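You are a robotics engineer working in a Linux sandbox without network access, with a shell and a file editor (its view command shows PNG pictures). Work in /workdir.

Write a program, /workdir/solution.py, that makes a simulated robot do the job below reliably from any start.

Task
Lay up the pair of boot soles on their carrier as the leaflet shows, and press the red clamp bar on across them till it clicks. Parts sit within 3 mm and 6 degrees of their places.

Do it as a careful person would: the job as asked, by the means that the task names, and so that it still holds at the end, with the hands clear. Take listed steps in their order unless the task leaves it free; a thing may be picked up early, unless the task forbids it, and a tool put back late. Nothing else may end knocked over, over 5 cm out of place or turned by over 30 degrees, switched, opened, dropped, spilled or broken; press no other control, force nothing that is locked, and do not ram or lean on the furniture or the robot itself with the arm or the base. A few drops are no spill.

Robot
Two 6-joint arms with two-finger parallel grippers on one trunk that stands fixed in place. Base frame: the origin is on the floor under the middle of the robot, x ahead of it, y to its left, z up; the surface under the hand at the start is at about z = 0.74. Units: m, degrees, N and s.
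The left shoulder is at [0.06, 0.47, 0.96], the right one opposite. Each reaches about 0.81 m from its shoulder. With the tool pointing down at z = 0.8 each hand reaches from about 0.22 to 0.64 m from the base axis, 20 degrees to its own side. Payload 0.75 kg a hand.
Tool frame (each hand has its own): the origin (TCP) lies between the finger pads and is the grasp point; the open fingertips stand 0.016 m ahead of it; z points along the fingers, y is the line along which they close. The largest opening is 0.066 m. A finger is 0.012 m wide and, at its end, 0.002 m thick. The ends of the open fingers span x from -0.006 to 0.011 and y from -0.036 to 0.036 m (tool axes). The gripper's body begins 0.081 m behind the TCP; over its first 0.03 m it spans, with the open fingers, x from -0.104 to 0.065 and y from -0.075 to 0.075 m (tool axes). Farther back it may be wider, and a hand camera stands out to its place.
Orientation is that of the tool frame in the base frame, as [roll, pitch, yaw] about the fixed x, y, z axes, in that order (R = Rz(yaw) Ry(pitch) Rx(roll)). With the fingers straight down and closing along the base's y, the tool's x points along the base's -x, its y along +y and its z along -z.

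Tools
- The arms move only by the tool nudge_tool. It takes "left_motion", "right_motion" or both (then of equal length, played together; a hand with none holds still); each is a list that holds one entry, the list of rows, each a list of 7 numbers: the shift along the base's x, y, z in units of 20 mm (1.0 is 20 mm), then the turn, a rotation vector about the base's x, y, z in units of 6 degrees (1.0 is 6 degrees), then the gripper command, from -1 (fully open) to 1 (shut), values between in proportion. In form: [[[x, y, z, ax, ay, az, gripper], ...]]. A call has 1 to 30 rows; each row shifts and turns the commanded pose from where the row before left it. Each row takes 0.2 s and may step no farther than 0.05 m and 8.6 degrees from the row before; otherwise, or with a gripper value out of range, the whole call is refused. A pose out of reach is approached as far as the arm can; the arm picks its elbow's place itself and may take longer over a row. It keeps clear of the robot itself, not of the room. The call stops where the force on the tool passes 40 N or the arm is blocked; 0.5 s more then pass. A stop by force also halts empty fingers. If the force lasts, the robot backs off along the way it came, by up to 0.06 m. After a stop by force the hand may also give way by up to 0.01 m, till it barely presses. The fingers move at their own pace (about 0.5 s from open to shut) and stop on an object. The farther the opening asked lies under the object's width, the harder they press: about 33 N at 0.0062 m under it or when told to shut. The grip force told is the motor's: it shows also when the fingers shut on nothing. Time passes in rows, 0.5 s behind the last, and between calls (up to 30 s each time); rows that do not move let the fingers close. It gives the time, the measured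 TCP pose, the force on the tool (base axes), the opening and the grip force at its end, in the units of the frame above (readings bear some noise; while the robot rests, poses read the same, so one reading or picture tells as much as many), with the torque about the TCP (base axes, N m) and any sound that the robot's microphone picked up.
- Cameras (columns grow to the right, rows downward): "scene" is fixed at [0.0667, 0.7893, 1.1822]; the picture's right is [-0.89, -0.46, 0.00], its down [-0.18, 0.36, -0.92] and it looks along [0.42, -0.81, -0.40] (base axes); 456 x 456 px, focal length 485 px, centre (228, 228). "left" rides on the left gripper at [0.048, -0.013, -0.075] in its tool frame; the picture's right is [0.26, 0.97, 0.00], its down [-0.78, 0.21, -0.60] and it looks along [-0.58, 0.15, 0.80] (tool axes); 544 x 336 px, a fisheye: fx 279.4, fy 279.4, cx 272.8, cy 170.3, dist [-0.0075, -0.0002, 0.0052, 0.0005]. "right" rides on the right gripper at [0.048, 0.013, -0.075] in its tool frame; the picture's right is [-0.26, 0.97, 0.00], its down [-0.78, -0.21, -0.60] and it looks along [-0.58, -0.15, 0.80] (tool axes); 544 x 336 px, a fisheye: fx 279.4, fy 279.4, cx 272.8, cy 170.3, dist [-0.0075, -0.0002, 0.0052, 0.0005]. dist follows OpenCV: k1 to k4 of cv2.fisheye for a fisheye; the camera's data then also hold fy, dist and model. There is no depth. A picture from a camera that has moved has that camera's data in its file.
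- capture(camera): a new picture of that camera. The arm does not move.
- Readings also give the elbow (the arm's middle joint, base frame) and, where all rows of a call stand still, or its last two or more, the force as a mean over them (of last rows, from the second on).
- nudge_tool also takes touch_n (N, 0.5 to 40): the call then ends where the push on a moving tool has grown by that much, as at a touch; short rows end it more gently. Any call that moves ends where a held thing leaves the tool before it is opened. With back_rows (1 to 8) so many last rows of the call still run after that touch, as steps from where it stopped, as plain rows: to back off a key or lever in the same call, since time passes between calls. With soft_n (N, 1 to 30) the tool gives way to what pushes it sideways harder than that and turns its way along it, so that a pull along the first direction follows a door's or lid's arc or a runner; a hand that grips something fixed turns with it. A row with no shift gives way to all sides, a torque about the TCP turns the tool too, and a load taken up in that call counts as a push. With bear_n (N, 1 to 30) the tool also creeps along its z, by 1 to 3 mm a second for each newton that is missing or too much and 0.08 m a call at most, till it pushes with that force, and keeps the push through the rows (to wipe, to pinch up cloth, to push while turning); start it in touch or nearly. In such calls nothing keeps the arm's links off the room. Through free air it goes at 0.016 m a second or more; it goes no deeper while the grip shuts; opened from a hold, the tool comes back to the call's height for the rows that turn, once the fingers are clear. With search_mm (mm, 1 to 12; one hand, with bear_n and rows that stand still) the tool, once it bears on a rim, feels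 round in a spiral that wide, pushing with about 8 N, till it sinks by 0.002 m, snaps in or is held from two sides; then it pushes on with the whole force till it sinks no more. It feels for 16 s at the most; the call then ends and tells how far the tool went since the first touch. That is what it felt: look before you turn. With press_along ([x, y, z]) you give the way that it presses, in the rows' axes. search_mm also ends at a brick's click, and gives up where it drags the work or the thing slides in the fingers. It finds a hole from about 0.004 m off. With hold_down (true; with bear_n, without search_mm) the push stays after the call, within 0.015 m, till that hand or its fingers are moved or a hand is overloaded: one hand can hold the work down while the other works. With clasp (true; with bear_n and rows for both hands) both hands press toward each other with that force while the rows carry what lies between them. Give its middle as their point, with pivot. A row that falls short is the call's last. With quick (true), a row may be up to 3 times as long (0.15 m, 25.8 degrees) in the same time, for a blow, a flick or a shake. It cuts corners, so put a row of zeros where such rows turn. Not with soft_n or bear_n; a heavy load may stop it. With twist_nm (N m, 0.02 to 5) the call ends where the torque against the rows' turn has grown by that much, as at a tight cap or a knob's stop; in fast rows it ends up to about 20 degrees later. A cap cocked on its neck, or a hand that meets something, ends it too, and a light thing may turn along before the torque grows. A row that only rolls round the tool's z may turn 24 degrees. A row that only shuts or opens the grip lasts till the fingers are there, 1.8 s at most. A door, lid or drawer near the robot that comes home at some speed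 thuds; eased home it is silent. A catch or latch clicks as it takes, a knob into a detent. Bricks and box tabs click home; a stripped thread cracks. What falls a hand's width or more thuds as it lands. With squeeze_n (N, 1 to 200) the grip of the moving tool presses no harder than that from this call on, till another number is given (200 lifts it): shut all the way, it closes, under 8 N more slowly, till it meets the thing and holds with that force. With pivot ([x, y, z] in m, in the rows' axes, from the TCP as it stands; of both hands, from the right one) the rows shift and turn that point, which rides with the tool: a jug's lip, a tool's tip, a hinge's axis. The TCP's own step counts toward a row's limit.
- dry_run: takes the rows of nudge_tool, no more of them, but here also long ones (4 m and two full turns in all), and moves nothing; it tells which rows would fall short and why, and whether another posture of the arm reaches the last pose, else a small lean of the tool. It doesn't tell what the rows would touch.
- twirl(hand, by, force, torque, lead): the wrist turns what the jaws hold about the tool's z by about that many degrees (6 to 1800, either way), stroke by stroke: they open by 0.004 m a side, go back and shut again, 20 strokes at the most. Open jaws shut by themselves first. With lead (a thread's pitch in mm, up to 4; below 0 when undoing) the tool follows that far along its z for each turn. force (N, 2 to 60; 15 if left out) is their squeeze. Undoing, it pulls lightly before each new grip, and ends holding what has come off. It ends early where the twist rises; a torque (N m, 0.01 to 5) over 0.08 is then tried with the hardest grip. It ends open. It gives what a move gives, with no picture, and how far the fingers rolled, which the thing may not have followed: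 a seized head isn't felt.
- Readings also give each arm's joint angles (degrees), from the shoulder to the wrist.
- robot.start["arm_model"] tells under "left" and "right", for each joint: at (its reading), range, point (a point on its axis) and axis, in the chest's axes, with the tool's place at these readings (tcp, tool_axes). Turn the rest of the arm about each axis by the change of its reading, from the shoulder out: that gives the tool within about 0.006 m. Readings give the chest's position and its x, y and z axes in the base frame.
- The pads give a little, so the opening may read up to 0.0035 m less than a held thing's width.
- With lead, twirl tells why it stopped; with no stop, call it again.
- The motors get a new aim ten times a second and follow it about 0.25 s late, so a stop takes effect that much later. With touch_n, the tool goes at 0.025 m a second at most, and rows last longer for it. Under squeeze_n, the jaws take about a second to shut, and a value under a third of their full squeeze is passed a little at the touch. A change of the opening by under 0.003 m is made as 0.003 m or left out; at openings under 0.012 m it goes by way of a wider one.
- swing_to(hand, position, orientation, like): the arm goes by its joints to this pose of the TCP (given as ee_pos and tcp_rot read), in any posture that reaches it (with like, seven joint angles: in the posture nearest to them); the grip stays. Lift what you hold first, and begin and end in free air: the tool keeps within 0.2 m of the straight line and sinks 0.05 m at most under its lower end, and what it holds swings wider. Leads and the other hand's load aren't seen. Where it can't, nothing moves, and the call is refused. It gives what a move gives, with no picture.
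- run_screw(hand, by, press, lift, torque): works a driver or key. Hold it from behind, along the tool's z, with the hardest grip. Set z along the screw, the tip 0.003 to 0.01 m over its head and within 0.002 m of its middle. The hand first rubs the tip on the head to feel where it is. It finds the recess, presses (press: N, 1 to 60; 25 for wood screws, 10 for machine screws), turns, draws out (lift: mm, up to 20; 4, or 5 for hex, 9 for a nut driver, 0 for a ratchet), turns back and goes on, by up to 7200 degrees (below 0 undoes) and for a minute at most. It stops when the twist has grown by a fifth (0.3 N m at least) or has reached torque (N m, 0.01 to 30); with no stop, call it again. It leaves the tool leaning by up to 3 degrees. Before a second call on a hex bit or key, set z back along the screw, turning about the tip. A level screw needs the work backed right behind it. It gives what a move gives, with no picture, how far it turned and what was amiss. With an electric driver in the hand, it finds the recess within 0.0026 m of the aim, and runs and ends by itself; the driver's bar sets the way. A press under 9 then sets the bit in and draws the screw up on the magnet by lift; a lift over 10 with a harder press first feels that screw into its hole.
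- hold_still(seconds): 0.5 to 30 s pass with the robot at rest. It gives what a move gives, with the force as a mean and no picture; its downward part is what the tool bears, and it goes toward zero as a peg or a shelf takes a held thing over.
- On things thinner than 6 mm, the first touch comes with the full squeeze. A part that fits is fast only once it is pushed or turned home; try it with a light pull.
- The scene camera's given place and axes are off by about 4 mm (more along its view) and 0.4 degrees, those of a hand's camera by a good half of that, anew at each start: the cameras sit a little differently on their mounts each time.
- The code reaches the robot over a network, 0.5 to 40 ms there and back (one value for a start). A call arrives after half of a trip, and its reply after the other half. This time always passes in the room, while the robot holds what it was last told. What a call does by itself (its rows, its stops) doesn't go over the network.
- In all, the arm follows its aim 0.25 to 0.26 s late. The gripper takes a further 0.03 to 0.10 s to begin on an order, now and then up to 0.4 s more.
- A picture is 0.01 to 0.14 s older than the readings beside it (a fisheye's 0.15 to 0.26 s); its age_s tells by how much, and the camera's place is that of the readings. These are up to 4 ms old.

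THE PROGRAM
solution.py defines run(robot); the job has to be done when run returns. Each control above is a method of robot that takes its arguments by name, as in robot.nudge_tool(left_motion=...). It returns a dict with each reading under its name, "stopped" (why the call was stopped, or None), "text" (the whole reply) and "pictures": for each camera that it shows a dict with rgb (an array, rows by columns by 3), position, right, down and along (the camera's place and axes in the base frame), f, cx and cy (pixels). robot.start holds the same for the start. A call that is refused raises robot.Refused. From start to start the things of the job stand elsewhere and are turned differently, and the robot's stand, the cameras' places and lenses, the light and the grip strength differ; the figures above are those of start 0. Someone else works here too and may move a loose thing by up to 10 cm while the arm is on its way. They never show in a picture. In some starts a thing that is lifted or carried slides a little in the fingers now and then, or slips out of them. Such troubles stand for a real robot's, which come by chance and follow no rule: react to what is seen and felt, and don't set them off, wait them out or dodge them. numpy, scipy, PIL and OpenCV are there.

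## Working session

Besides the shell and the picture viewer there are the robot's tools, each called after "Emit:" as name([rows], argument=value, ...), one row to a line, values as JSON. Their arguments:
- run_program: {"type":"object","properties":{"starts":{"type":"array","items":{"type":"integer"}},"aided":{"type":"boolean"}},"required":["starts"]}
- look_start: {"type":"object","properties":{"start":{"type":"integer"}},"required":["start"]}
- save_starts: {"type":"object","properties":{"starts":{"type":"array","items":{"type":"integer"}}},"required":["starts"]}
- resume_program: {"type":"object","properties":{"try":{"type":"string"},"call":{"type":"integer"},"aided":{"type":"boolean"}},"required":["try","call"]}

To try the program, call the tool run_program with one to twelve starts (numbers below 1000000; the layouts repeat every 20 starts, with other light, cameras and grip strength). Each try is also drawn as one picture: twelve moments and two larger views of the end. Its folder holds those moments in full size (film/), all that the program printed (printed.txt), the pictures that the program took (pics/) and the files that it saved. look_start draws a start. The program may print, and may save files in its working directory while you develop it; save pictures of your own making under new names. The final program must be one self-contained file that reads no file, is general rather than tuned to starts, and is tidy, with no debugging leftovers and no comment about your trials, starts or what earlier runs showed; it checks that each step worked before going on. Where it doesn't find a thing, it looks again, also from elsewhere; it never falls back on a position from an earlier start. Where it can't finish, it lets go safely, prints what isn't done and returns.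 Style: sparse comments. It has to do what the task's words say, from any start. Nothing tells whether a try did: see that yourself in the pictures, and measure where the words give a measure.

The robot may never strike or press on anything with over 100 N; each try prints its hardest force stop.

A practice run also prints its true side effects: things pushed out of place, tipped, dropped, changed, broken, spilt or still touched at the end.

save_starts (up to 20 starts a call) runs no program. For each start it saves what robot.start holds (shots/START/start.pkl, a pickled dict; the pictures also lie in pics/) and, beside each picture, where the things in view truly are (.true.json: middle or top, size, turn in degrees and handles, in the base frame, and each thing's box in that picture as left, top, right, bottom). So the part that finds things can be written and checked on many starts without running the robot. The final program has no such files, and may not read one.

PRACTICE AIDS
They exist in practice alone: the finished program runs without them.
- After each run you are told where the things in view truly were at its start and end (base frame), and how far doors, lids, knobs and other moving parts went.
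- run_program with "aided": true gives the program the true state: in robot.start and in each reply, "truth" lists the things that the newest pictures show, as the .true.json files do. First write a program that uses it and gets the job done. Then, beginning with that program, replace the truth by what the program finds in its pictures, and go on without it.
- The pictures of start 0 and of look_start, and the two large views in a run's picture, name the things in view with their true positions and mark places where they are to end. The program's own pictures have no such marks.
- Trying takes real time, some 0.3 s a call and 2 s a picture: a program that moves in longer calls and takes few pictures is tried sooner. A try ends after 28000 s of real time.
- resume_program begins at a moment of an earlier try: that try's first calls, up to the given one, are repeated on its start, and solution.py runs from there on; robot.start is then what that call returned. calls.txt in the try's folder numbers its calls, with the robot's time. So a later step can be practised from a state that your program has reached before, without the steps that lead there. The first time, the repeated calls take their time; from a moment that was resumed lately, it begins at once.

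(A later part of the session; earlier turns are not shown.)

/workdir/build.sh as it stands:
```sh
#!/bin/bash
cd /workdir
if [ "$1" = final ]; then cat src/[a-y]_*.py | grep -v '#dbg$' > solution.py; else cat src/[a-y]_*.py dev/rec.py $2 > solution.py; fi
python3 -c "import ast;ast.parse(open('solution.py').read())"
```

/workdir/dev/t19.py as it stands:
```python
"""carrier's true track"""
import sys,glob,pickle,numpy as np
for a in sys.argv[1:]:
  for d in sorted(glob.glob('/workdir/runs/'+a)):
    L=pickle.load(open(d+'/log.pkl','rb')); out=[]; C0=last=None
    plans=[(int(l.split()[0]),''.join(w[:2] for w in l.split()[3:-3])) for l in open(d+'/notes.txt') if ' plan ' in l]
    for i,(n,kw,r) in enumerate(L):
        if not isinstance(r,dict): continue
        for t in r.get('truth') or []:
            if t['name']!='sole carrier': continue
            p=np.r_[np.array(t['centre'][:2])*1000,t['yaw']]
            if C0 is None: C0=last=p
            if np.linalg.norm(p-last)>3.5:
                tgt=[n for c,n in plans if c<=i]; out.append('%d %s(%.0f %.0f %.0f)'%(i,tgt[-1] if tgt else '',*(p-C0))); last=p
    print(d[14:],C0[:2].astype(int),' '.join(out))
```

Emit:
run_program(starts=[294,295,296,297,298,299,312,317,316,315,319,314], aided=true)

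```text
start 294: the program ran to its end; ended at 1175 s after 549 calls; force stops 0; side effects: none; picture: runs/037_start294/film.png
truly, at the start (base frame, m): sole carrier middle [0.488, -0.1, 0.769], turned -90.0 degrees; heel counter middle [0.326, 0.162, 0.775], turned 117.0 degrees; toe guard middle [0.636, 0.115, 0.766], turned -94.0 degrees; heel cushion middle [0.458, 0.095, 0.754], turned -90.0 degrees; nylon shank middle [0.491, 0.174, 0.754], turned 120.0 degrees; forefoot pad middle [0.533, 0.1, 0.754], turned -90.0 degrees; left insole middle [0.5, -0.498, 0.763], turned -85.0 degrees; heel counter middle [0.367, -0.334, 0.775], turned -85.0 degrees; toe guard middle [0.612, -0.317, 0.766], turned -85.0 degrees; heel cushion middle [0.437, -0.311, 0.754], turned -175.0 degrees; nylon shank middle [0.508, -0.39, 0.754], turned 114.0 degrees; forefoot pad middle [0.531, -0.316, 0.754], turned -85.0 degrees; right insole middle [0.487, 0.279, 0.763], turned -90.0 degrees; clamp bar middle [0.507, -0.571, 0.756], turned -175.0 degrees; sole parts board middle [0.488, 0.19, 0.75], turned -90.0 degrees; sole parts board middle [0.495, -0.429, 0.75], turned -85.0 degrees
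truly, at the end (base frame, m): sole carrier middle [0.488, -0.1, 0.769], turned -90.0 degrees; heel counter middle [0.37, -0.025, 0.798], turned -93.0 degrees; toe guard middle [0.605, -0.041, 0.789], turned -96.0 degrees; left insole middle [0.487, -0.036, 0.784], turned -90.0 degrees; heel counter middle [0.37, -0.173, 0.798], turned -90.0 degrees; toe guard middle [0.605, -0.158, 0.789], turned -84.0 degrees; right insole middle [0.488, -0.163, 0.784], turned -90.0 degrees; clamp bar middle [0.488, -0.1, 0.794], turned 90.0 degrees; sole parts board middle [0.495, -0.429, 0.75], turned -85.0 degrees; sole parts board middle [0.488, 0.19, 0.75], turned -90.0 degrees; edge fence middle [0.593, 0.652, 0.769], turned -180.0 degrees
Both soles are laid up and the clamp bar has clicked.

start 295: the program ran to its end; ended at 1386 s after 628 calls; force stops 0; side effects: none; picture: runs/037_start295/film.png
truly, at the start (base frame, m): sole carrier middle [0.488, 0.1, 0.769], turned -90.0 degrees; heel counter middle [0.341, 0.334, 0.775], turned -112.0 degrees; toe guard middle [0.613, 0.308, 0.766], turned -90.0 degrees; heel cushion middle [0.458, 0.295, 0.754], turned -90.0 degrees; nylon shank middle [0.488, 0.394, 0.754], turned -121.0 degrees; forefoot pad middle [0.533, 0.3, 0.754], turned -90.0 degrees; left insole middle [0.487, -0.279, 0.763], turned -90.0 degrees; heel counter middle [0.334, -0.111, 0.775], turned -77.0 degrees; toe guard middle [0.647, -0.146, 0.763], turned -47.0 degrees; heel cushion middle [0.418, -0.129, 0.754], turned -15.0 degrees; nylon shank middle [0.478, -0.178, 0.754], turned -90.0 degrees; forefoot pad middle [0.533, -0.1, 0.754], turned -90.0 degrees; right insole middle [0.487, 0.479, 0.763], turned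 -90.0 degrees; clamp bar middle [0.488, -0.352, 0.756], turned -180.0 degrees; sole parts board middle [0.488, 0.39, 0.75], turned -90.0 degrees; sole parts board middle [0.488, -0.21, 0.75], turned -90.0 degrees
truly, at the end (base frame, m): sole carrier middle [0.487, 0.099, 0.769], turned -90.0 degrees; heel counter middle [0.369, 0.174, 0.798], turned -90.0 degrees; toe guard middle [0.604, 0.158, 0.789], turned -97.0 degrees; left insole middle [0.487, 0.165, 0.784], turned -90.0 degrees; heel counter middle [0.37, 0.026, 0.798], turned -92.0 degrees; toe guard middle [0.604, 0.041, 0.789], turned -83.0 degrees; right insole middle [0.487, 0.035, 0.784], turned -90.0 degrees; clamp bar middle [0.487, 0.099, 0.794], turned -90.0 degrees; sole parts board middle [0.488, 0.39, 0.75], turned -90.0 degrees; orange t-shirt middle [0.506, -0.598, 0.784], its own corners (two of the hem, then the upper outer ends) [[0.6, -0.589, 0.744], [0.496, -0.617, 0.742], [0.587, -0.469, 0.752], [0.575, -0.657, 0.741]], the middle of its top edge [0.396, -0.565, 0.744], 12% lying open; sole parts board middle [0.488, -0.21, 0.75], turned -90.0 degrees
Both soles are laid up and the clamp bar has clicked.

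start 296: the program ran to its end; ended at 1329 s after 596 calls; force stops 0; side effects: none; picture: runs/037_start296/film.png
truly, at the start (base frame, m): sole carrier middle [0.438, -0.05, 0.769], turned -90.0 degrees; heel counter middle [0.318, 0.155, 0.775], turned -90.0 degrees; toe guard middle [0.578, 0.183, 0.766], turned -173.0 degrees; heel cushion middle [0.393, 0.137, 0.754], turned -31.0 degrees; nylon shank middle [0.425, 0.243, 0.754], turned 72.0 degrees; forefoot pad middle [0.483, 0.15, 0.754], turned -90.0 degrees; left insole middle [0.482, -0.452, 0.763], turned -81.0 degrees; heel counter middle [0.301, -0.287, 0.775], turned 22.0 degrees; toe guard middle [0.612, -0.253, 0.764], turned -176.0 degrees; heel cushion middle [0.423, -0.275, 0.754], turned -81.0 degrees; nylon shank middle [0.531, -0.373, 0.754], turned -98.0 degrees; forefoot pad middle [0.498, -0.268, 0.754], turned -81.0 degrees; right insole middle [0.437, 0.329, 0.763], turned -90.0 degrees; clamp bar middle [0.511, -0.529, 0.756], turned 14.0 degrees; sole parts board middle [0.471, -0.384, 0.75], turned -81.0 degrees; sole parts board middle [0.438, 0.24, 0.75], turned -90.0 degrees
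truly, at the end (base frame, m): sole carrier middle [0.438, -0.051, 0.769], turned -90.0 degrees; heel counter middle [0.32, 0.023, 0.798], turned -89.0 degrees; toe guard middle [0.555, 0.007, 0.789], turned -98.0 degrees; left insole middle [0.438, 0.014, 0.784], turned -90.0 degrees; heel counter middle [0.32, -0.125, 0.798], turned -90.0 degrees; toe guard middle [0.555, -0.11, 0.789], turned -83.0 degrees; right insole middle [0.437, -0.117, 0.784], turned -90.0 degrees; clamp bar middle [0.438, -0.051, 0.794], turned -90.0 degrees; sole parts board middle [0.471, -0.384, 0.75], turned -81.0 degrees; sole parts board middle [0.438, 0.24, 0.75], turned -90.0 degrees; orange t-shirt middle [0.456, -0.748, 0.784], its own corners (two of the hem, then the upper outer ends) [[0.55, -0.739, 0.744], [0.446, -0.767, 0.742], [0.537, -0.619, 0.752], [0.525, -0.807, 0.741]], the middle of its top edge [0.346, -0.715, 0.744], 12% lying open; edge fence middle [0.543, 0.702, 0.769], turned -180.0 degrees; polishing cloth middle [0.721, 0.338, 0.761], its own corners [[0.674, 0.294, 0.745], [0.721, 0.248, 0.745], [0.779, 0.383, 0.745], [0.659, 0.352, 0.752]], 22% lying open
Both soles are laid up and the clamp bar has clicked.

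start 297: the program ran to its end; ended at 1293 s after 594 calls; force stops 0; side effects: none; picture: runs/037_start297/film.png
truly, at the start (base frame, m): sole carrier middle [0.588, -0.05, 0.769], turned -90.0 degrees; heel counter middle [0.472, 0.206, 0.775], turned 63.0 degrees; toe guard middle [0.713, 0.158, 0.766], turned -90.0 degrees; heel cushion middle [0.558, 0.145, 0.754], turned -90.0 degrees; nylon shank middle [0.609, 0.241, 0.754], turned -166.0 degrees; forefoot pad middle [0.633, 0.15, 0.754], turned -90.0 degrees; left insole middle [0.604, -0.44, 0.763], turned -90.0 degrees; heel counter middle [0.483, -0.25, 0.775], turned -3.0 degrees; toe guard middle [0.747, -0.297, 0.766], turned -103.0 degrees; heel cushion middle [0.576, -0.256, 0.754], turned -90.0 degrees; nylon shank middle [0.535, -0.345, 0.754], turned -110.0 degrees; forefoot pad middle [0.651, -0.261, 0.754], turned -90.0 degrees; right insole middle [0.587, 0.329, 0.763], turned -90.0 degrees; clamp bar middle [0.604, -0.513, 0.756], turned 180.0 degrees; sole parts board middle [0.605, -0.371, 0.75], turned -90.0 degrees; sole parts board middle [0.588, 0.24, 0.75], turned -90.0 degrees
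truly, at the end (base frame, m): sole carrier middle [0.564, -0.05, 0.769], turned -90.0 degrees; heel counter middle [0.446, 0.025, 0.798], turned -90.0 degrees; toe guard middle [0.681, 0.009, 0.789], turned -97.0 degrees; left insole middle [0.563, 0.016, 0.784], turned -90.0 degrees; heel counter middle [0.446, -0.123, 0.798], turned -91.0 degrees; toe guard middle [0.68, -0.108, 0.789], turned -84.0 degrees; right insole middle [0.562, -0.114, 0.784], turned -90.0 degrees; clamp bar middle [0.564, -0.05, 0.794], turned 90.0 degrees; sole parts board middle [0.605, -0.371, 0.75], turned -90.0 degrees; sole parts board middle [0.588, 0.24, 0.75], turned -90.0 degrees
Both soles are laid up and the clamp bar has clicked.

start 298: the program ran to its end; ended at 1256 s after 570 calls; force stops 0; side effects: none; picture: runs/037_start298/film.png
truly, at the start (base frame, m): sole carrier middle [0.538, 0.05, 0.769], turned -90.0 degrees; heel counter middle [0.418, 0.255, 0.775], turned -90.0 degrees; toe guard middle [0.663, 0.258, 0.766], turned -90.0 degrees; heel cushion middle [0.513, 0.237, 0.754], turned 44.0 degrees; nylon shank middle [0.528, 0.328, 0.754], turned -90.0 degrees; forefoot pad middle [0.583, 0.25, 0.754], turned -90.0 degrees; left insole middle [0.576, -0.354, 0.763], turned -90.0 degrees; heel counter middle [0.414, -0.172, 0.773], turned 11.0 degrees; toe guard middle [0.703, -0.183, 0.766], turned -90.0 degrees; heel cushion middle [0.548, -0.17, 0.754], turned -90.0 degrees; nylon shank middle [0.522, -0.268, 0.754], turned 131.0 degrees; forefoot pad middle [0.622, -0.175, 0.754], turned -90.0 degrees; right insole middle [0.537, 0.429, 0.763], turned -90.0 degrees; clamp bar middle [0.577, -0.427, 0.756], turned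 180.0 degrees; sole parts board middle [0.577, -0.285, 0.75], turned -90.0 degrees; sole parts board middle [0.538, 0.34, 0.75], turned -90.0 degrees
truly, at the end (base frame, m): sole carrier middle [0.507, 0.05, 0.769], turned -89.0 degrees; heel counter middle [0.388, 0.121, 0.798], turned -89.0 degrees; toe guard middle [0.623, 0.11, 0.789], turned -95.0 degrees; left insole middle [0.505, 0.114, 0.784], turned -89.0 degrees; heel counter middle [0.391, -0.027, 0.798], turned -89.0 degrees; toe guard middle [0.625, -0.007, 0.789], turned -82.0 degrees; right insole middle [0.507, -0.016, 0.784], turned -89.0 degrees; clamp bar middle [0.507, 0.05, 0.794], turned -89.0 degrees; sole parts board middle [0.538, 0.34, 0.75], turned -90.0 degrees; sole parts board middle [0.577, -0.285, 0.75], turned -90.0 degrees; orange t-shirt middle [0.557, -0.647, 0.784], its own corners (two of the hem, then the upper outer ends) [[0.651, -0.639, 0.744], [0.546, -0.667, 0.742], [0.637, -0.518, 0.752], [0.625, -0.707, 0.741]], the middle of its top edge [0.446, -0.615, 0.744], 12% lying open
Both soles are laid up and the clamp bar has clicked.

start 299: the program ran to its end; ended at 1056 s after 456 calls; force stops 0; side effects: none; picture: runs/037_start299/film.png
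truly, at the start (base frame, m): sole carrier middle [0.488, -0.05, 0.769], turned -90.0 degrees; heel counter middle [0.349, 0.226, 0.775], turned 96.0 degrees; toe guard middle [0.613, 0.158, 0.766], turned -90.0 degrees; heel cushion middle [0.389, 0.129, 0.754], turned 142.0 degrees; nylon shank middle [0.525, 0.214, 0.754], turned 75.0 degrees; forefoot pad middle [0.533, 0.15, 0.754], turned -90.0 degrees; left insole middle [0.487, -0.429, 0.763], turned -90.0 degrees; heel counter middle [0.325, -0.285, 0.775], turned 108.0 degrees; toe guard middle [0.661, -0.292, 0.763], turned -5.0 degrees; heel cushion middle [0.454, -0.269, 0.754], turned -169.0 degrees; nylon shank middle [0.44, -0.348, 0.754], turned -106.0 degrees; forefoot pad middle [0.533, -0.25, 0.754], turned -90.0 degrees; right insole middle [0.487, 0.329, 0.763], turned -90.0 degrees; clamp bar middle [0.421, -0.528, 0.754], turned 170.0 degrees; sole parts board middle [0.488, -0.36, 0.75], turned -90.0 degrees; sole parts board middle [0.488, 0.24, 0.75], turned -90.0 degrees
truly, at the end (base frame, m): sole carrier middle [0.489, -0.05, 0.769], turned -90.0 degrees; heel counter middle [0.371, 0.024, 0.798], turned -89.0 degrees; toe guard middle [0.606, 0.009, 0.789], turned -97.0 degrees; left insole middle [0.488, 0.016, 0.784], turned -89.0 degrees; heel counter middle [0.372, -0.124, 0.798], turned -90.0 degrees; toe guard middle [0.606, -0.109, 0.789], turned -84.0 degrees; right insole middle [0.488, -0.116, 0.784], turned -90.0 degrees; clamp bar middle [0.489, -0.05, 0.794], turned 90.0 degrees; sole parts board middle [0.488, -0.362, 0.75], turned -90.0 degrees; sole parts board middle [0.488, 0.24, 0.75], turned -90.0 degrees; orange t-shirt middle [0.506, -0.748, 0.784],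 its own corners (two of the hem, then the upper outer ends) [[0.6, -0.739, 0.744], [0.496, -0.767, 0.742], [0.587, -0.619, 0.752], [0.575, -0.807, 0.741]], the middle of its top edge [0.396, -0.715, 0.744], 12% lying open; edge fence middle [0.593, 0.702, 0.769], turned -180.0 degrees
Both soles are laid up and the clamp bar has clicked.

start 312: the program ran to its end; ended at 1164 s after 513 calls; force stops 0; side effects: none; picture: runs/037_start312/film.png
truly, at the start (base frame, m): sole carrier middle [0.488, 0.0, 0.769], turned -90.0 degrees; heel counter middle [0.316, 0.229, 0.774], turned -57.0 degrees; toe guard middle [0.613, 0.208, 0.766], turned -90.0 degrees; heel cushion middle [0.458, 0.195, 0.754], turned -90.0 degrees; nylon shank middle [0.524, 0.299, 0.754], turned 66.0 degrees; forefoot pad middle [0.533, 0.2, 0.754], turned -90.0 degrees; left insole middle [0.487, -0.379, 0.763], turned -90.0 degrees; heel counter middle [0.368, -0.205, 0.775], turned -90.0 degrees; toe guard middle [0.671, -0.216, 0.764], turned 134.0 degrees; heel cushion middle [0.458, -0.195, 0.754], turned -90.0 degrees; nylon shank middle [0.392, -0.303, 0.754], turned 135.0 degrees; forefoot pad middle [0.564, -0.228, 0.754], turned -4.0 degrees; right insole middle [0.487, 0.379, 0.763], turned -90.0 degrees; clamp bar middle [0.488, -0.452, 0.756], turned -180.0 degrees; sole parts board middle [0.488, 0.29, 0.75], turned -90.0 degrees
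truly, at the end (base frame, m): sole carrier middle [0.487, 0.005, 0.769], turned -90.0 degrees; heel counter middle [0.369, 0.079, 0.798], turned -90.0 degrees; toe guard middle [0.603, 0.064, 0.789], turned -96.0 degrees; left insole middle [0.485, 0.07, 0.784], turned -90.0 degrees; heel counter middle [0.369, -0.069, 0.798], turned -90.0 degrees; toe guard middle [0.604, -0.053, 0.789], turned -84.0 degrees; right insole middle [0.486, -0.059, 0.784], turned -90.0 degrees; clamp bar middle [0.487, 0.005, 0.794], turned 90.0 degrees; sole parts board middle [0.488, 0.29, 0.75], turned -90.0 degrees; sole parts board middle [0.488, -0.31, 0.75], turned -90.0 degrees; orange t-shirt middle [0.506, -0.698, 0.784], its own corners (two of the hem, then the upper outer ends) [[0.6, -0.689, 0.744], [0.496, -0.717, 0.742], [0.587, -0.569, 0.752], [0.575, -0.757, 0.741]], the middle of its top edge [0.396, -0.665, 0.744], 12% lying open
Both soles are laid up and the clamp bar has clicked.

start 317: the program ran to its end; ended at 1583 s after 729 calls; force stops 0; side effects: none; picture: runs/037_start317/film.png
truly, at the start (base frame, m): sole carrier middle [0.588, -0.05, 0.769], turned -90.0 degrees; heel counter middle [0.472, 0.206, 0.775], turned 63.0 degrees; toe guard middle [0.713, 0.158, 0.766], turned -90.0 degrees; heel cushion middle [0.558, 0.145, 0.754], turned -90.0 degrees; nylon shank middle [0.609, 0.241, 0.754], turned -166.0 degrees; forefoot pad middle [0.633, 0.15, 0.754], turned -90.0 degrees; left insole middle [0.604, -0.44, 0.763], turned -90.0 degrees; heel counter middle [0.483, -0.25, 0.775], turned -3.0 degrees; toe guard middle [0.747, -0.297, 0.766], turned -103.0 degrees; heel cushion middle [0.576, -0.255, 0.754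], turned -90.0 degrees; nylon shank middle [0.535, -0.345, 0.754], turned -110.0 degrees; forefoot pad middle [0.651, -0.261, 0.754], turned -90.0 degrees; right insole middle [0.587, 0.329, 0.763], turned -90.0 degrees; clamp bar middle [0.604, -0.513, 0.756], turned 180.0 degrees; sole parts board middle [0.588, 0.24, 0.75], turned -90.0 degrees; sole parts board middle [0.605, -0.371, 0.75], turned -90.0 degrees
truly, at the end (base frame, m): sole carrier middle [0.577, -0.054, 0.769], turned -87.0 degrees; heel counter middle [0.456, 0.015, 0.798], turned -86.0 degrees; toe guard middle [0.69, 0.011, 0.789], turned -95.0 degrees; left insole middle [0.573, 0.012, 0.784], turned -87.0 degrees; heel counter middle [0.463, -0.133, 0.798], turned -87.0 degrees; toe guard middle [0.696, -0.107, 0.789], turned -81.0 degrees; right insole middle [0.579, -0.119, 0.784], turned -87.0 degrees; clamp bar middle [0.577, -0.054, 0.794], turned -87.0 degrees; sole parts board middle [0.605, -0.371, 0.75], turned -90.0 degrees; sole parts board middle [0.588, 0.24, 0.75], turned -90.0 degrees
Both soles are laid up and the clamp bar has clicked.

start 316: the program ran to its end; ended at 1211 s after 550 calls; force stops 0; side effects: none; picture: runs/037_start316/film.png
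truly, at the start (base frame, m): sole carrier middle [0.438, -0.05, 0.769], turned -90.0 degrees; heel counter middle [0.318, 0.155, 0.775], turned -90.0 degrees; toe guard middle [0.578, 0.183, 0.766], turned -173.0 degrees; heel cushion middle [0.393, 0.137, 0.754], turned -31.0 degrees; nylon shank middle [0.425, 0.243, 0.754], turned 72.0 degrees; forefoot pad middle [0.483, 0.15, 0.754], turned -90.0 degrees; left insole middle [0.482, -0.452, 0.763], turned -81.0 degrees; heel counter middle [0.301, -0.287, 0.775], turned 22.0 degrees; toe guard middle [0.612, -0.253, 0.764], turned -176.0 degrees; heel cushion middle [0.423, -0.275, 0.754], turned -81.0 degrees; nylon shank middle [0.531, -0.373, 0.754], turned -98.0 degrees; forefoot pad middle [0.498, -0.268, 0.754], turned -81.0 degrees; right insole middle [0.437, 0.329, 0.763], turned -90.0 degrees; clamp bar middle [0.511, -0.529, 0.756], turned 14.0 degrees; sole parts board middle [0.438, 0.24, 0.75], turned -90.0 degrees; sole parts board middle [0.471, -0.384, 0.75], turned -81.0 degrees
truly, at the end (base frame, m): sole carrier middle [0.44, -0.05, 0.769], turned -89.0 degrees; heel counter middle [0.321, 0.022, 0.798], turned -89.0 degrees; toe guard middle [0.556, 0.011, 0.789], turned -96.0 degrees; left insole middle [0.438, 0.016, 0.784], turned -89.0 degrees; heel counter middle [0.323, -0.126, 0.798], turned -89.0 degrees; toe guard middle [0.558, -0.107, 0.789], turned -83.0 degrees; right insole middle [0.439, -0.115, 0.784], turned -89.0 degrees; clamp bar middle [0.44, -0.05, 0.794], turned -89.0 degrees; sole parts board middle [0.471, -0.383, 0.75], turned -81.0 degrees; sole parts board middle [0.438, 0.24, 0.75], turned -90.0 degrees; orange t-shirt middle [0.456, -0.748, 0.784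], its own corners (two of the hem, then the upper outer ends) [[0.55, -0.739, 0.744], [0.446, -0.767, 0.742], [0.537, -0.619, 0.752], [0.525, -0.807, 0.741]], the middle of its top edge [0.346, -0.715, 0.744], 12% lying open; edge fence middle [0.543, 0.702, 0.769], turned -180.0 degrees; polishing cloth middle [0.721, 0.338, 0.761], its own corners [[0.674, 0.294, 0.745], [0.721, 0.248, 0.745], [0.779, 0.383, 0.745], [0.659, 0.352, 0.752]], 22% lying open
Both soles are laid up and the clamp bar has clicked.

start 315: the program ran to its end; ended at 1659 s after 721 calls; force stops 0; side effects: none; picture: runs/037_start315/film.png
truly, at the start (base frame, m): sole carrier middle [0.488, 0.1, 0.769], turned -90.0 degrees; heel counter middle [0.341, 0.334, 0.775], turned -112.0 degrees; toe guard middle [0.613, 0.308, 0.766], turned -90.0 degrees; heel cushion middle [0.458, 0.295, 0.754], turned -90.0 degrees; nylon shank middle [0.488, 0.394, 0.754], turned -121.0 degrees; forefoot pad middle [0.533, 0.3, 0.754], turned -90.0 degrees; left insole middle [0.487, -0.279, 0.763], turned -90.0 degrees; heel counter middle [0.334, -0.111, 0.775], turned -77.0 degrees; toe guard middle [0.647, -0.146, 0.763], turned -47.0 degrees; heel cushion middle [0.418, -0.129, 0.754], turned -15.0 degrees; nylon shank middle [0.478, -0.178, 0.754], turned -90.0 degrees; forefoot pad middle [0.533, -0.1, 0.754], turned -90.0 degrees; right insole middle [0.487, 0.479, 0.763], turned -90.0 degrees; clamp bar middle [0.488, -0.352, 0.756], turned -180.0 degrees; sole parts board middle [0.488, -0.21, 0.75], turned -90.0 degrees; sole parts board middle [0.488, 0.39, 0.75], turned -90.0 degrees
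truly, at the end (base frame, m): sole carrier middle [0.488, 0.101, 0.769], turned -90.0 degrees; heel counter middle [0.371, 0.175, 0.798], turned -90.0 degrees; toe guard middle [0.605, 0.161, 0.789], turned -94.0 degrees; left insole middle [0.487, 0.166, 0.784], turned -90.0 degrees; heel counter middle [0.371, 0.027, 0.798], turned -90.0 degrees; toe guard middle [0.605, 0.043, 0.789], turned -83.0 degrees; right insole middle [0.487, 0.037, 0.784], turned -90.0 degrees; clamp bar middle [0.488, 0.101, 0.794], turned -90.0 degrees; sole parts board middle [0.488, 0.39, 0.75], turned -90.0 degrees; orange t-shirt middle [0.506, -0.598, 0.784], its own corners (two of the hem, then the upper outer ends) [[0.6, -0.589, 0.744], [0.496, -0.617, 0.742], [0.587, -0.469, 0.752], [0.575, -0.657, 0.741]], the middle of its top edge [0.396, -0.565, 0.744], 12% lying open; sole parts board middle [0.488, -0.21, 0.75], turned -90.0 degrees
Both soles are laid up and the clamp bar has clicked.

start 319: the program ran to its end; ended at 1438 s after 677 calls; force stops 0; side effects: none; picture: runs/037_start319/film.png
truly, at the start (base frame, m): sole carrier middle [0.488, -0.05, 0.769], turned -90.0 degrees; heel counter middle [0.349, 0.226, 0.775], turned 96.0 degrees; toe guard middle [0.613, 0.158, 0.766], turned -90.0 degrees; heel cushion middle [0.389, 0.129, 0.754], turned 142.0 degrees; nylon shank middle [0.525, 0.214, 0.754], turned 75.0 degrees; forefoot pad middle [0.533, 0.15, 0.754], turned -90.0 degrees; left insole middle [0.487, -0.429, 0.763], turned -90.0 degrees; heel counter middle [0.325, -0.285, 0.775], turned 108.0 degrees; toe guard middle [0.661, -0.292, 0.763], turned -5.0 degrees; heel cushion middle [0.454, -0.269, 0.754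], turned -169.0 degrees; nylon shank middle [0.44, -0.348, 0.754], turned -106.0 degrees; forefoot pad middle [0.533, -0.25, 0.754], turned -90.0 degrees; right insole middle [0.487, 0.329, 0.763], turned -90.0 degrees; clamp bar middle [0.421, -0.528, 0.754], turned 170.0 degrees; sole parts board middle [0.488, -0.36, 0.75], turned -90.0 degrees; sole parts board middle [0.488, 0.24, 0.75], turned -90.0 degrees
truly, at the end (base frame, m): sole carrier middle [0.488, -0.051, 0.769], turned -90.0 degrees; heel counter middle [0.37, 0.023, 0.798], turned -90.0 degrees; toe guard middle [0.605, 0.008, 0.789], turned -97.0 degrees; left insole middle [0.487, 0.014, 0.784], turned -90.0 degrees; heel counter middle [0.37, -0.125, 0.798], turned -90.0 degrees; toe guard middle [0.605, -0.11, 0.789], turned -84.0 degrees; right insole middle [0.488, -0.116, 0.784], turned -90.0 degrees; clamp bar middle [0.488, -0.051, 0.794], turned -90.0 degrees; sole parts board middle [0.488, -0.36, 0.75], turned -90.0 degrees; sole parts board middle [0.488, 0.24, 0.75], turned -90.0 degrees; orange t-shirt middle [0.506, -0.748, 0.784], its own corners (two of the hem, then the upper outer ends) [[0.6, -0.739, 0.744], [0.496, -0.767, 0.742], [0.587, -0.619, 0.752], [0.575, -0.807, 0.741]], the middle of its top edge [0.396, -0.715, 0.744], 12% lying open; edge fence middle [0.593, 0.702, 0.769], turned -180.0 degrees
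Both soles are laid up and the clamp bar has clicked.

start 314: the program ran to its end; ended at 1264 s after 602 calls; force stops 0; side effects: none; picture: runs/037_start314/film.png
truly, at the start (base frame, m): sole carrier middle [0.488, -0.1, 0.769], turned -90.0 degrees; heel counter middle [0.326, 0.162, 0.775], turned 117.0 degrees; toe guard middle [0.636, 0.115, 0.766], turned -94.0 degrees; heel cushion middle [0.458, 0.095, 0.754], turned -90.0 degrees; nylon shank middle [0.491, 0.174, 0.754], turned 120.0 degrees; forefoot pad middle [0.533, 0.1, 0.754], turned -90.0 degrees; left insole middle [0.5, -0.498, 0.763], turned -85.0 degrees; heel counter middle [0.367, -0.334, 0.775], turned -85.0 degrees; toe guard middle [0.611, -0.317, 0.766], turned -85.0 degrees; heel cushion middle [0.437, -0.312, 0.754], turned -175.0 degrees; nylon shank middle [0.508, -0.39, 0.754], turned 114.0 degrees; forefoot pad middle [0.531, -0.316, 0.754], turned -85.0 degrees; right insole middle [0.487, 0.279, 0.763], turned -90.0 degrees; clamp bar middle [0.507, -0.571, 0.756], turned -175.0 degrees; sole parts board middle [0.495, -0.429, 0.75], turned -85.0 degrees; sole parts board middle [0.488, 0.19, 0.75], turned -90.0 degrees
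truly, at the end (base frame, m): sole carrier middle [0.488, -0.101, 0.769], turned -90.0 degrees; heel counter middle [0.37, -0.027, 0.798], turned -90.0 degrees; toe guard middle [0.605, -0.043, 0.789], turned -97.0 degrees; left insole middle [0.487, -0.037, 0.784], turned -90.0 degrees; heel counter middle [0.371, -0.175, 0.798], turned -89.0 degrees; toe guard middle [0.605, -0.159, 0.789], turned -83.0 degrees; right insole middle [0.488, -0.165, 0.784], turned -90.0 degrees; clamp bar middle [0.488, -0.101, 0.794], turned 90.0 degrees; sole parts board middle [0.495, -0.429, 0.75], turned -85.0 degrees; sole parts board middle [0.488, 0.19, 0.75], turned -90.0 degrees; edge fence middle [0.593, 0.652, 0.769], turned -180.0 degrees
Both soles are laid up and the clamp bar has clicked.
```

```bash
cd /workdir; python3 dev/s.py '037*' | fold -w 230; python3 dev/fin.py '037*'; python3 dev/t19.py '037*' | grep '('
```

```text
== 037_start294
36 lehecu l10 p1. | 56 rihecu r10 p4. | 110 lesh l25 p1. | 134 rish r10 p2. | 170 lefopa l20 p1 r30 p1. | 219 rifopa r10 p3. | 266 leheco l10 p1. | 290 riheco r10 p1. | 315 letogu l40 p2. | 343 ritogu r15 p4........... | 403 lein 
r0 p2. | 443 riin l40 p1 r0 p1.... | 506 clba r10 p1. | 535 reach 15 {540 snap} 25.
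== 037_start295
36 lehecu l10 p1. | 62 rihecu r10 p1. | 94 lesh l15 p1. | 125 rish r25 p1. | 146 lefopa l10 p3. | 185 rifopa r20 p1 l35 r10 p1 l30 p2. | 269 leheco l10 <278 SLIP> l10 p3. | 322 riheco r10 p1. | 348 letogu l20 p7. | 419 ritogu r30 
p1 l40 p2........... | 500 lein r30(9.8) p1 l0 p1. | 545 riin l-10 p1.. | 581 clba r30 p2. | 612 reach 15 {619 snap} 25.
== 037_start296
36 lehecu l10 p1. | 66 rihecu r10 p1. | 94 lesh l15 p7. | 181 rish r10 p1. | 206 lefopa l25 p1. | 237 rifopa r10 r10 p1. | 279 leheco l10 p1. | 307 riheco r10 p1. | 336 letogu l25 p1 l35 p1. | 382 ritogu r20 p3 i[2.5 -3.4 7.3 w0.7
] i[1.9 -3.4 9.1 w0.8] <428 the right toe guard does not sit in its place> r25 p1........... | 469 lein r15 p1. | 501 riin l20 p1 r0 p1.... | 556 clba r15 p1. | 582 reach 15 {587 snap} 25.
== 037_start297
 | 36 reach | 40 post | 47 lehecu l10 p1. | 70 rihecu r10 p1. | 96 lesh l25 p1. | 126 rish r10 p4. | 172 lefopa l25(9.1) p1 l40 p1. | 215 rifopa r25 p2. | 252 leheco l10 p1. | 274 riheco r10 p1. | 296 letogu l40 p1 l45 p1. | 340 r
itogu r40 p3 i[-0.8 1.4 1.9 w0.6]..... i[0.4 -0.1 3.3 w0.8].... | 397 lein r0 p1 r30 p3. | 455 riin l40(9.9) p1 r0 p1. | 499 reach | 503 post.. | 525 clba r10 p1 r35 p2. | 579 reach 15 25 {585 snap} 30.
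== 037_start298
 | 36 reach | 42 post | 49 lehecu l10 p1. | 71 rihecu r10 p1. | 100 lesh l10 p1. | 124 rish r20 p1. | 150 lefopa l25 p3. | 210 rifopa r40 p1. | 231 leheco l10 p1. | 262 riheco r10 p2. | 291 letogu l30 p1. | 315 ritogu r40 p8 <391 
the right toe guard does not go in> r45 p1........... | 435 lein r25 p1 l5 p2. | 486 riin l-25 p1... | 528 clba r25 p1. | 554 reach 15 {561 snap} 25.
== 037_start299
36 lehecu l10 p1. | 56 rihecu r10 p1. | 82 lesh l10 p3. | 127 rish r10 p1. | 157 lefopa l35 p1. | 180 rifopa r20 p1. | 210 leheco l10 p1. | 231 riheco r10 p1. | 253 letogu l40 p1. | 274 ritogu r20 p1 r25 p1...... i[0.6 -0.1 2.2 w0
.8].... | 333 lein r-20 p1. | 359 riin l30 p1 r0 p1... | 416 clba r10 p1. | 441 reach 15 {446 snap} 25.
== 037_start312
36 lehecu l10 p1. | 62 rihecu r10 p2. | 91 lesh l15 p1. | 123 rish r10 p1. | 145 lefopa l25 p2. | 173 rifopa r30 p1. | 195 leheco l10 p1. | 219 riheco r10 p1. | 246 letogu l35 l40 p1. | 287 ritogu r30 p1 r40 p1.......... i[2.6 -0.
1 -0.3 w0.8] | 346 lein r20 p1 l5 p1. | 390 riin l20 p1 r0 p1 r0 p2.... | 472 clba r25 p1. | 495 reach 15 25 {504 snap} 30.
== 037_start314
36 lehecu l10 p1. | 60 rihecu r10 p5. | 112 lesh l25 p2. | 147 rish r10 p1. | 176 lefopa l15 p1 r35 p2. | 225 rifopa r10 p1. | 251 leheco l10 p1. | 275 riheco r10 p7 i[4.4 -0.3 5.7 w0.9] i[4.3 -0.2 5.5 w0.9] <348 the right heel co
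unter does not sit in its place> r10 p3. | 385 letogu l40 p1. | 407 ritogu r15 p2...... i[2.2 -1.1 -1.9 w0.9].... | 450 lein r0 p1. | 478 riin l40 p1 r0 p2.... | 552 clba r10 p3. | 588 reach 15 {593 snap} 25.
== 037_start315
36 lehecu l10 p1. | 56 rihecu r10 p1. | 81 lesh l15 p1. | 111 rish r25 p2. | 156 lefopa l10 p1. | 186 rifopa r20 p1 l35 <214 SLIP> l40 <238 the right forefoot pad is not seen in the hand> l-35(14.5) p1 l30 p4 <333 the right forefo
ot pad is not seen in the hand> l30 <361 SLIP> l30 p1. | 405 leheco l10 p1. | 425 riheco r10 p2. | 460 letogu l15 p2. | 488 ritogu r35 p1 l35 p1 i[1.9 0.5 -0.3 w0.6]..... i[0.1 0.5 2.7 w0.8].... | 548 lein r35(9.6) p1 l0 <576 SLIP
>........ l-5 p1. | 628 riin l-10 p1... | 671 clba r30 p2. | 705 reach 15 {712 snap} 25.
== 037_start316
36 lehecu l10 p1. | 59 rihecu r10 p1. | 83 lesh l15 p1. | 110 rish r15 p2. | 143 lefopa l25 p1. | 170 rifopa r10 p2. | 211 leheco l10 p1 i[3.2 1.0 0.3 w0.8]. | 238 riheco r10 p8 <307 the right heel counter does not go in> r10 r10 
p2. | 345 letogu l25 p1 l35 p1. | 383 ritogu r20 p1........... | 422 lein r15 p1. | 446 riin l20 p1 r0 p1.... | 506 clba r15 p2. | 535 reach 15 {540 snap} 25.
== 037_start317
 | 36 reach | 41 post | 48 lehecu l10 p2. | 84 rihecu r10 r15 p1. | 121 lesh l25 p1. | 153 rish r10 p1. | 178 lefopa l25(9.4) p1 l40 p4. | 266 rifopa r35 p2. | 299 leheco l10 p2. | 337 riheco r10 p2. | 371 letogu l40 p1 l45 p7 i[-
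0.6 0.2 6.1 w0.8] i[-0.6 0.3 6.2 w0.8] <484 the left toe guard does not sit in its place> l45 p1. | 516 ritogu r40 p2 i[-0.8 1.6 2.3 w0.6] i[-0.7 0.5 1.9 w0.8]......... | 560 lein r0 p1 r30 p1. | 605 riin l40(9.4) p1 r0 p2. | 658 
reach | 662 post.. | 683 clba r30 p1. | 714 reach 15 25 {720 snap} 30.
== 037_start319
36 lehecu l10 l10 p4. | 106 rihecu r10 p1. | 126 lesh l10 p1. | 153 rish r10 p1. | 179 lefopa l30 p4. | 237 rifopa r20 p1. | 265 leheco l10 p3. | 300 riheco r10 p1. | 328 letogu l40 p4. | 374 ritogu r20 p1 r25 p4........... | 459 
lein r-20 p1. | 483 riin l30 p1 r0 p2.... | 546 clba r10 p8 <630 the clamp bar does not go in> r10 p1. | 661 reach 15 {667 snap} 25.
037_start294 rins(1.0 2.0 0.0 y0 t0 @548)
037_start295 
037_start296 
037_start297 
037_start298 
037_start299 
037_start312 
037_start314 
037_start315 
037_start316 
037_start317 
037_start319 
037_start297 [588 -50] 41 (-54 -4 0) 504 riin(-24 2 0)
037_start298 [538  50] 43 (-31 6 1) 66 lehecu(-29 0 2) 67 lehecu(-31 3 1) 226 rifopa(-30 -1 1)
037_start312 [488   0] 505 clba(-1 5 0)
037_start316 [438 -50] 54 lehecu(2 -5 1) 165 lefopa(2 1 1)
037_start317 [588 -50] 42 (-56 -5 0) 229 lefopa(-59 -2 1) 257 lefopa(-56 -4 0) 261 lefopa(-54 -1 0) 663 riin(-24 5 2) 723 clba(-11 -4 3)
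```

```bash
cd /workdir && ./build.sh final && python3 dev/lint.py solution.py; wc -l solution.py; grep -n "note(\|#dbg\|truth\|print(" solution.py; awk '{ if (length($0) > 128) print FILENAME": "FNR": "length($0) }' solution.py; grep -n "#" solution.py | head -80
```

```text
unused local at spline
unused local s trapezoid
unused local slack slab
unused local corners __init__
unused local along hide_fingers
unused local clipped colour
unused local score search
unused local random tumble
unused local scale tumble
unused local rim fixtures
unused local gap ways_to_hold
undefined T in top
undefined margin in top
unused local tools costs
unused local free spot
unused local yaws spot
unused local sought approach
unused local placed reach
unused local way topple
unused local top press
unused local trouble persist
unused globals ['run']
unused attrs []
unknown attrs []
1768 solution.py
1762:        print(f'Stopped: {trouble}.')
1768:    print('Not done: ' + ', '.join(undone) if undone else 'Both soles are laid up and the clamp bar has clicked.')
solution.py: 1109: 130
11:# ---------------------------------------------------------------- geometry
82:# ---------------------------------------------------------------- kinematics
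143:# ---------------------------------------------------------------- one soft arm
239:# ---------------------------------------------------------------- shapes, each in its own frame with its underside at z = 0
251:# x, y, z and yaw of each place in the left sole, in the carrier's frame; the right sole mirrors them
463:# one finger in the tool's frame, y counted from its pad
490:# ---------------------------------------------------------------- pictures
706:# ---------------------------------------------------------------- where the arms and the carrier truly are
802:# ---------------------------------------------------------------- room for the hand
894:# ---------------------------------------------------------------- the parts and how to hold them
896:# colour, width between the fingers, depth of the seat, play in it, turns that leave the part alike
906:# where the left insole's waist can lie, with the insole across both soles between the post and the walls
909:# spots on the left board, from the carrier's middle
1016:# ---------------------------------------------------------------- looking and moving
1042:# span and spread of the search for a part in the fingers: as it was taken, and after it has slid
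1215:    # ------------------------------------------------------------ finding things
1305:        # what has gone into its pocket stays there unless it is knocked well out of it
1375:# ---------------------------------------------------------------- the job
1421:            # a part that lies tilted can seem nearer than it is
1658:            # what someone else has moved it by is left as it is
```

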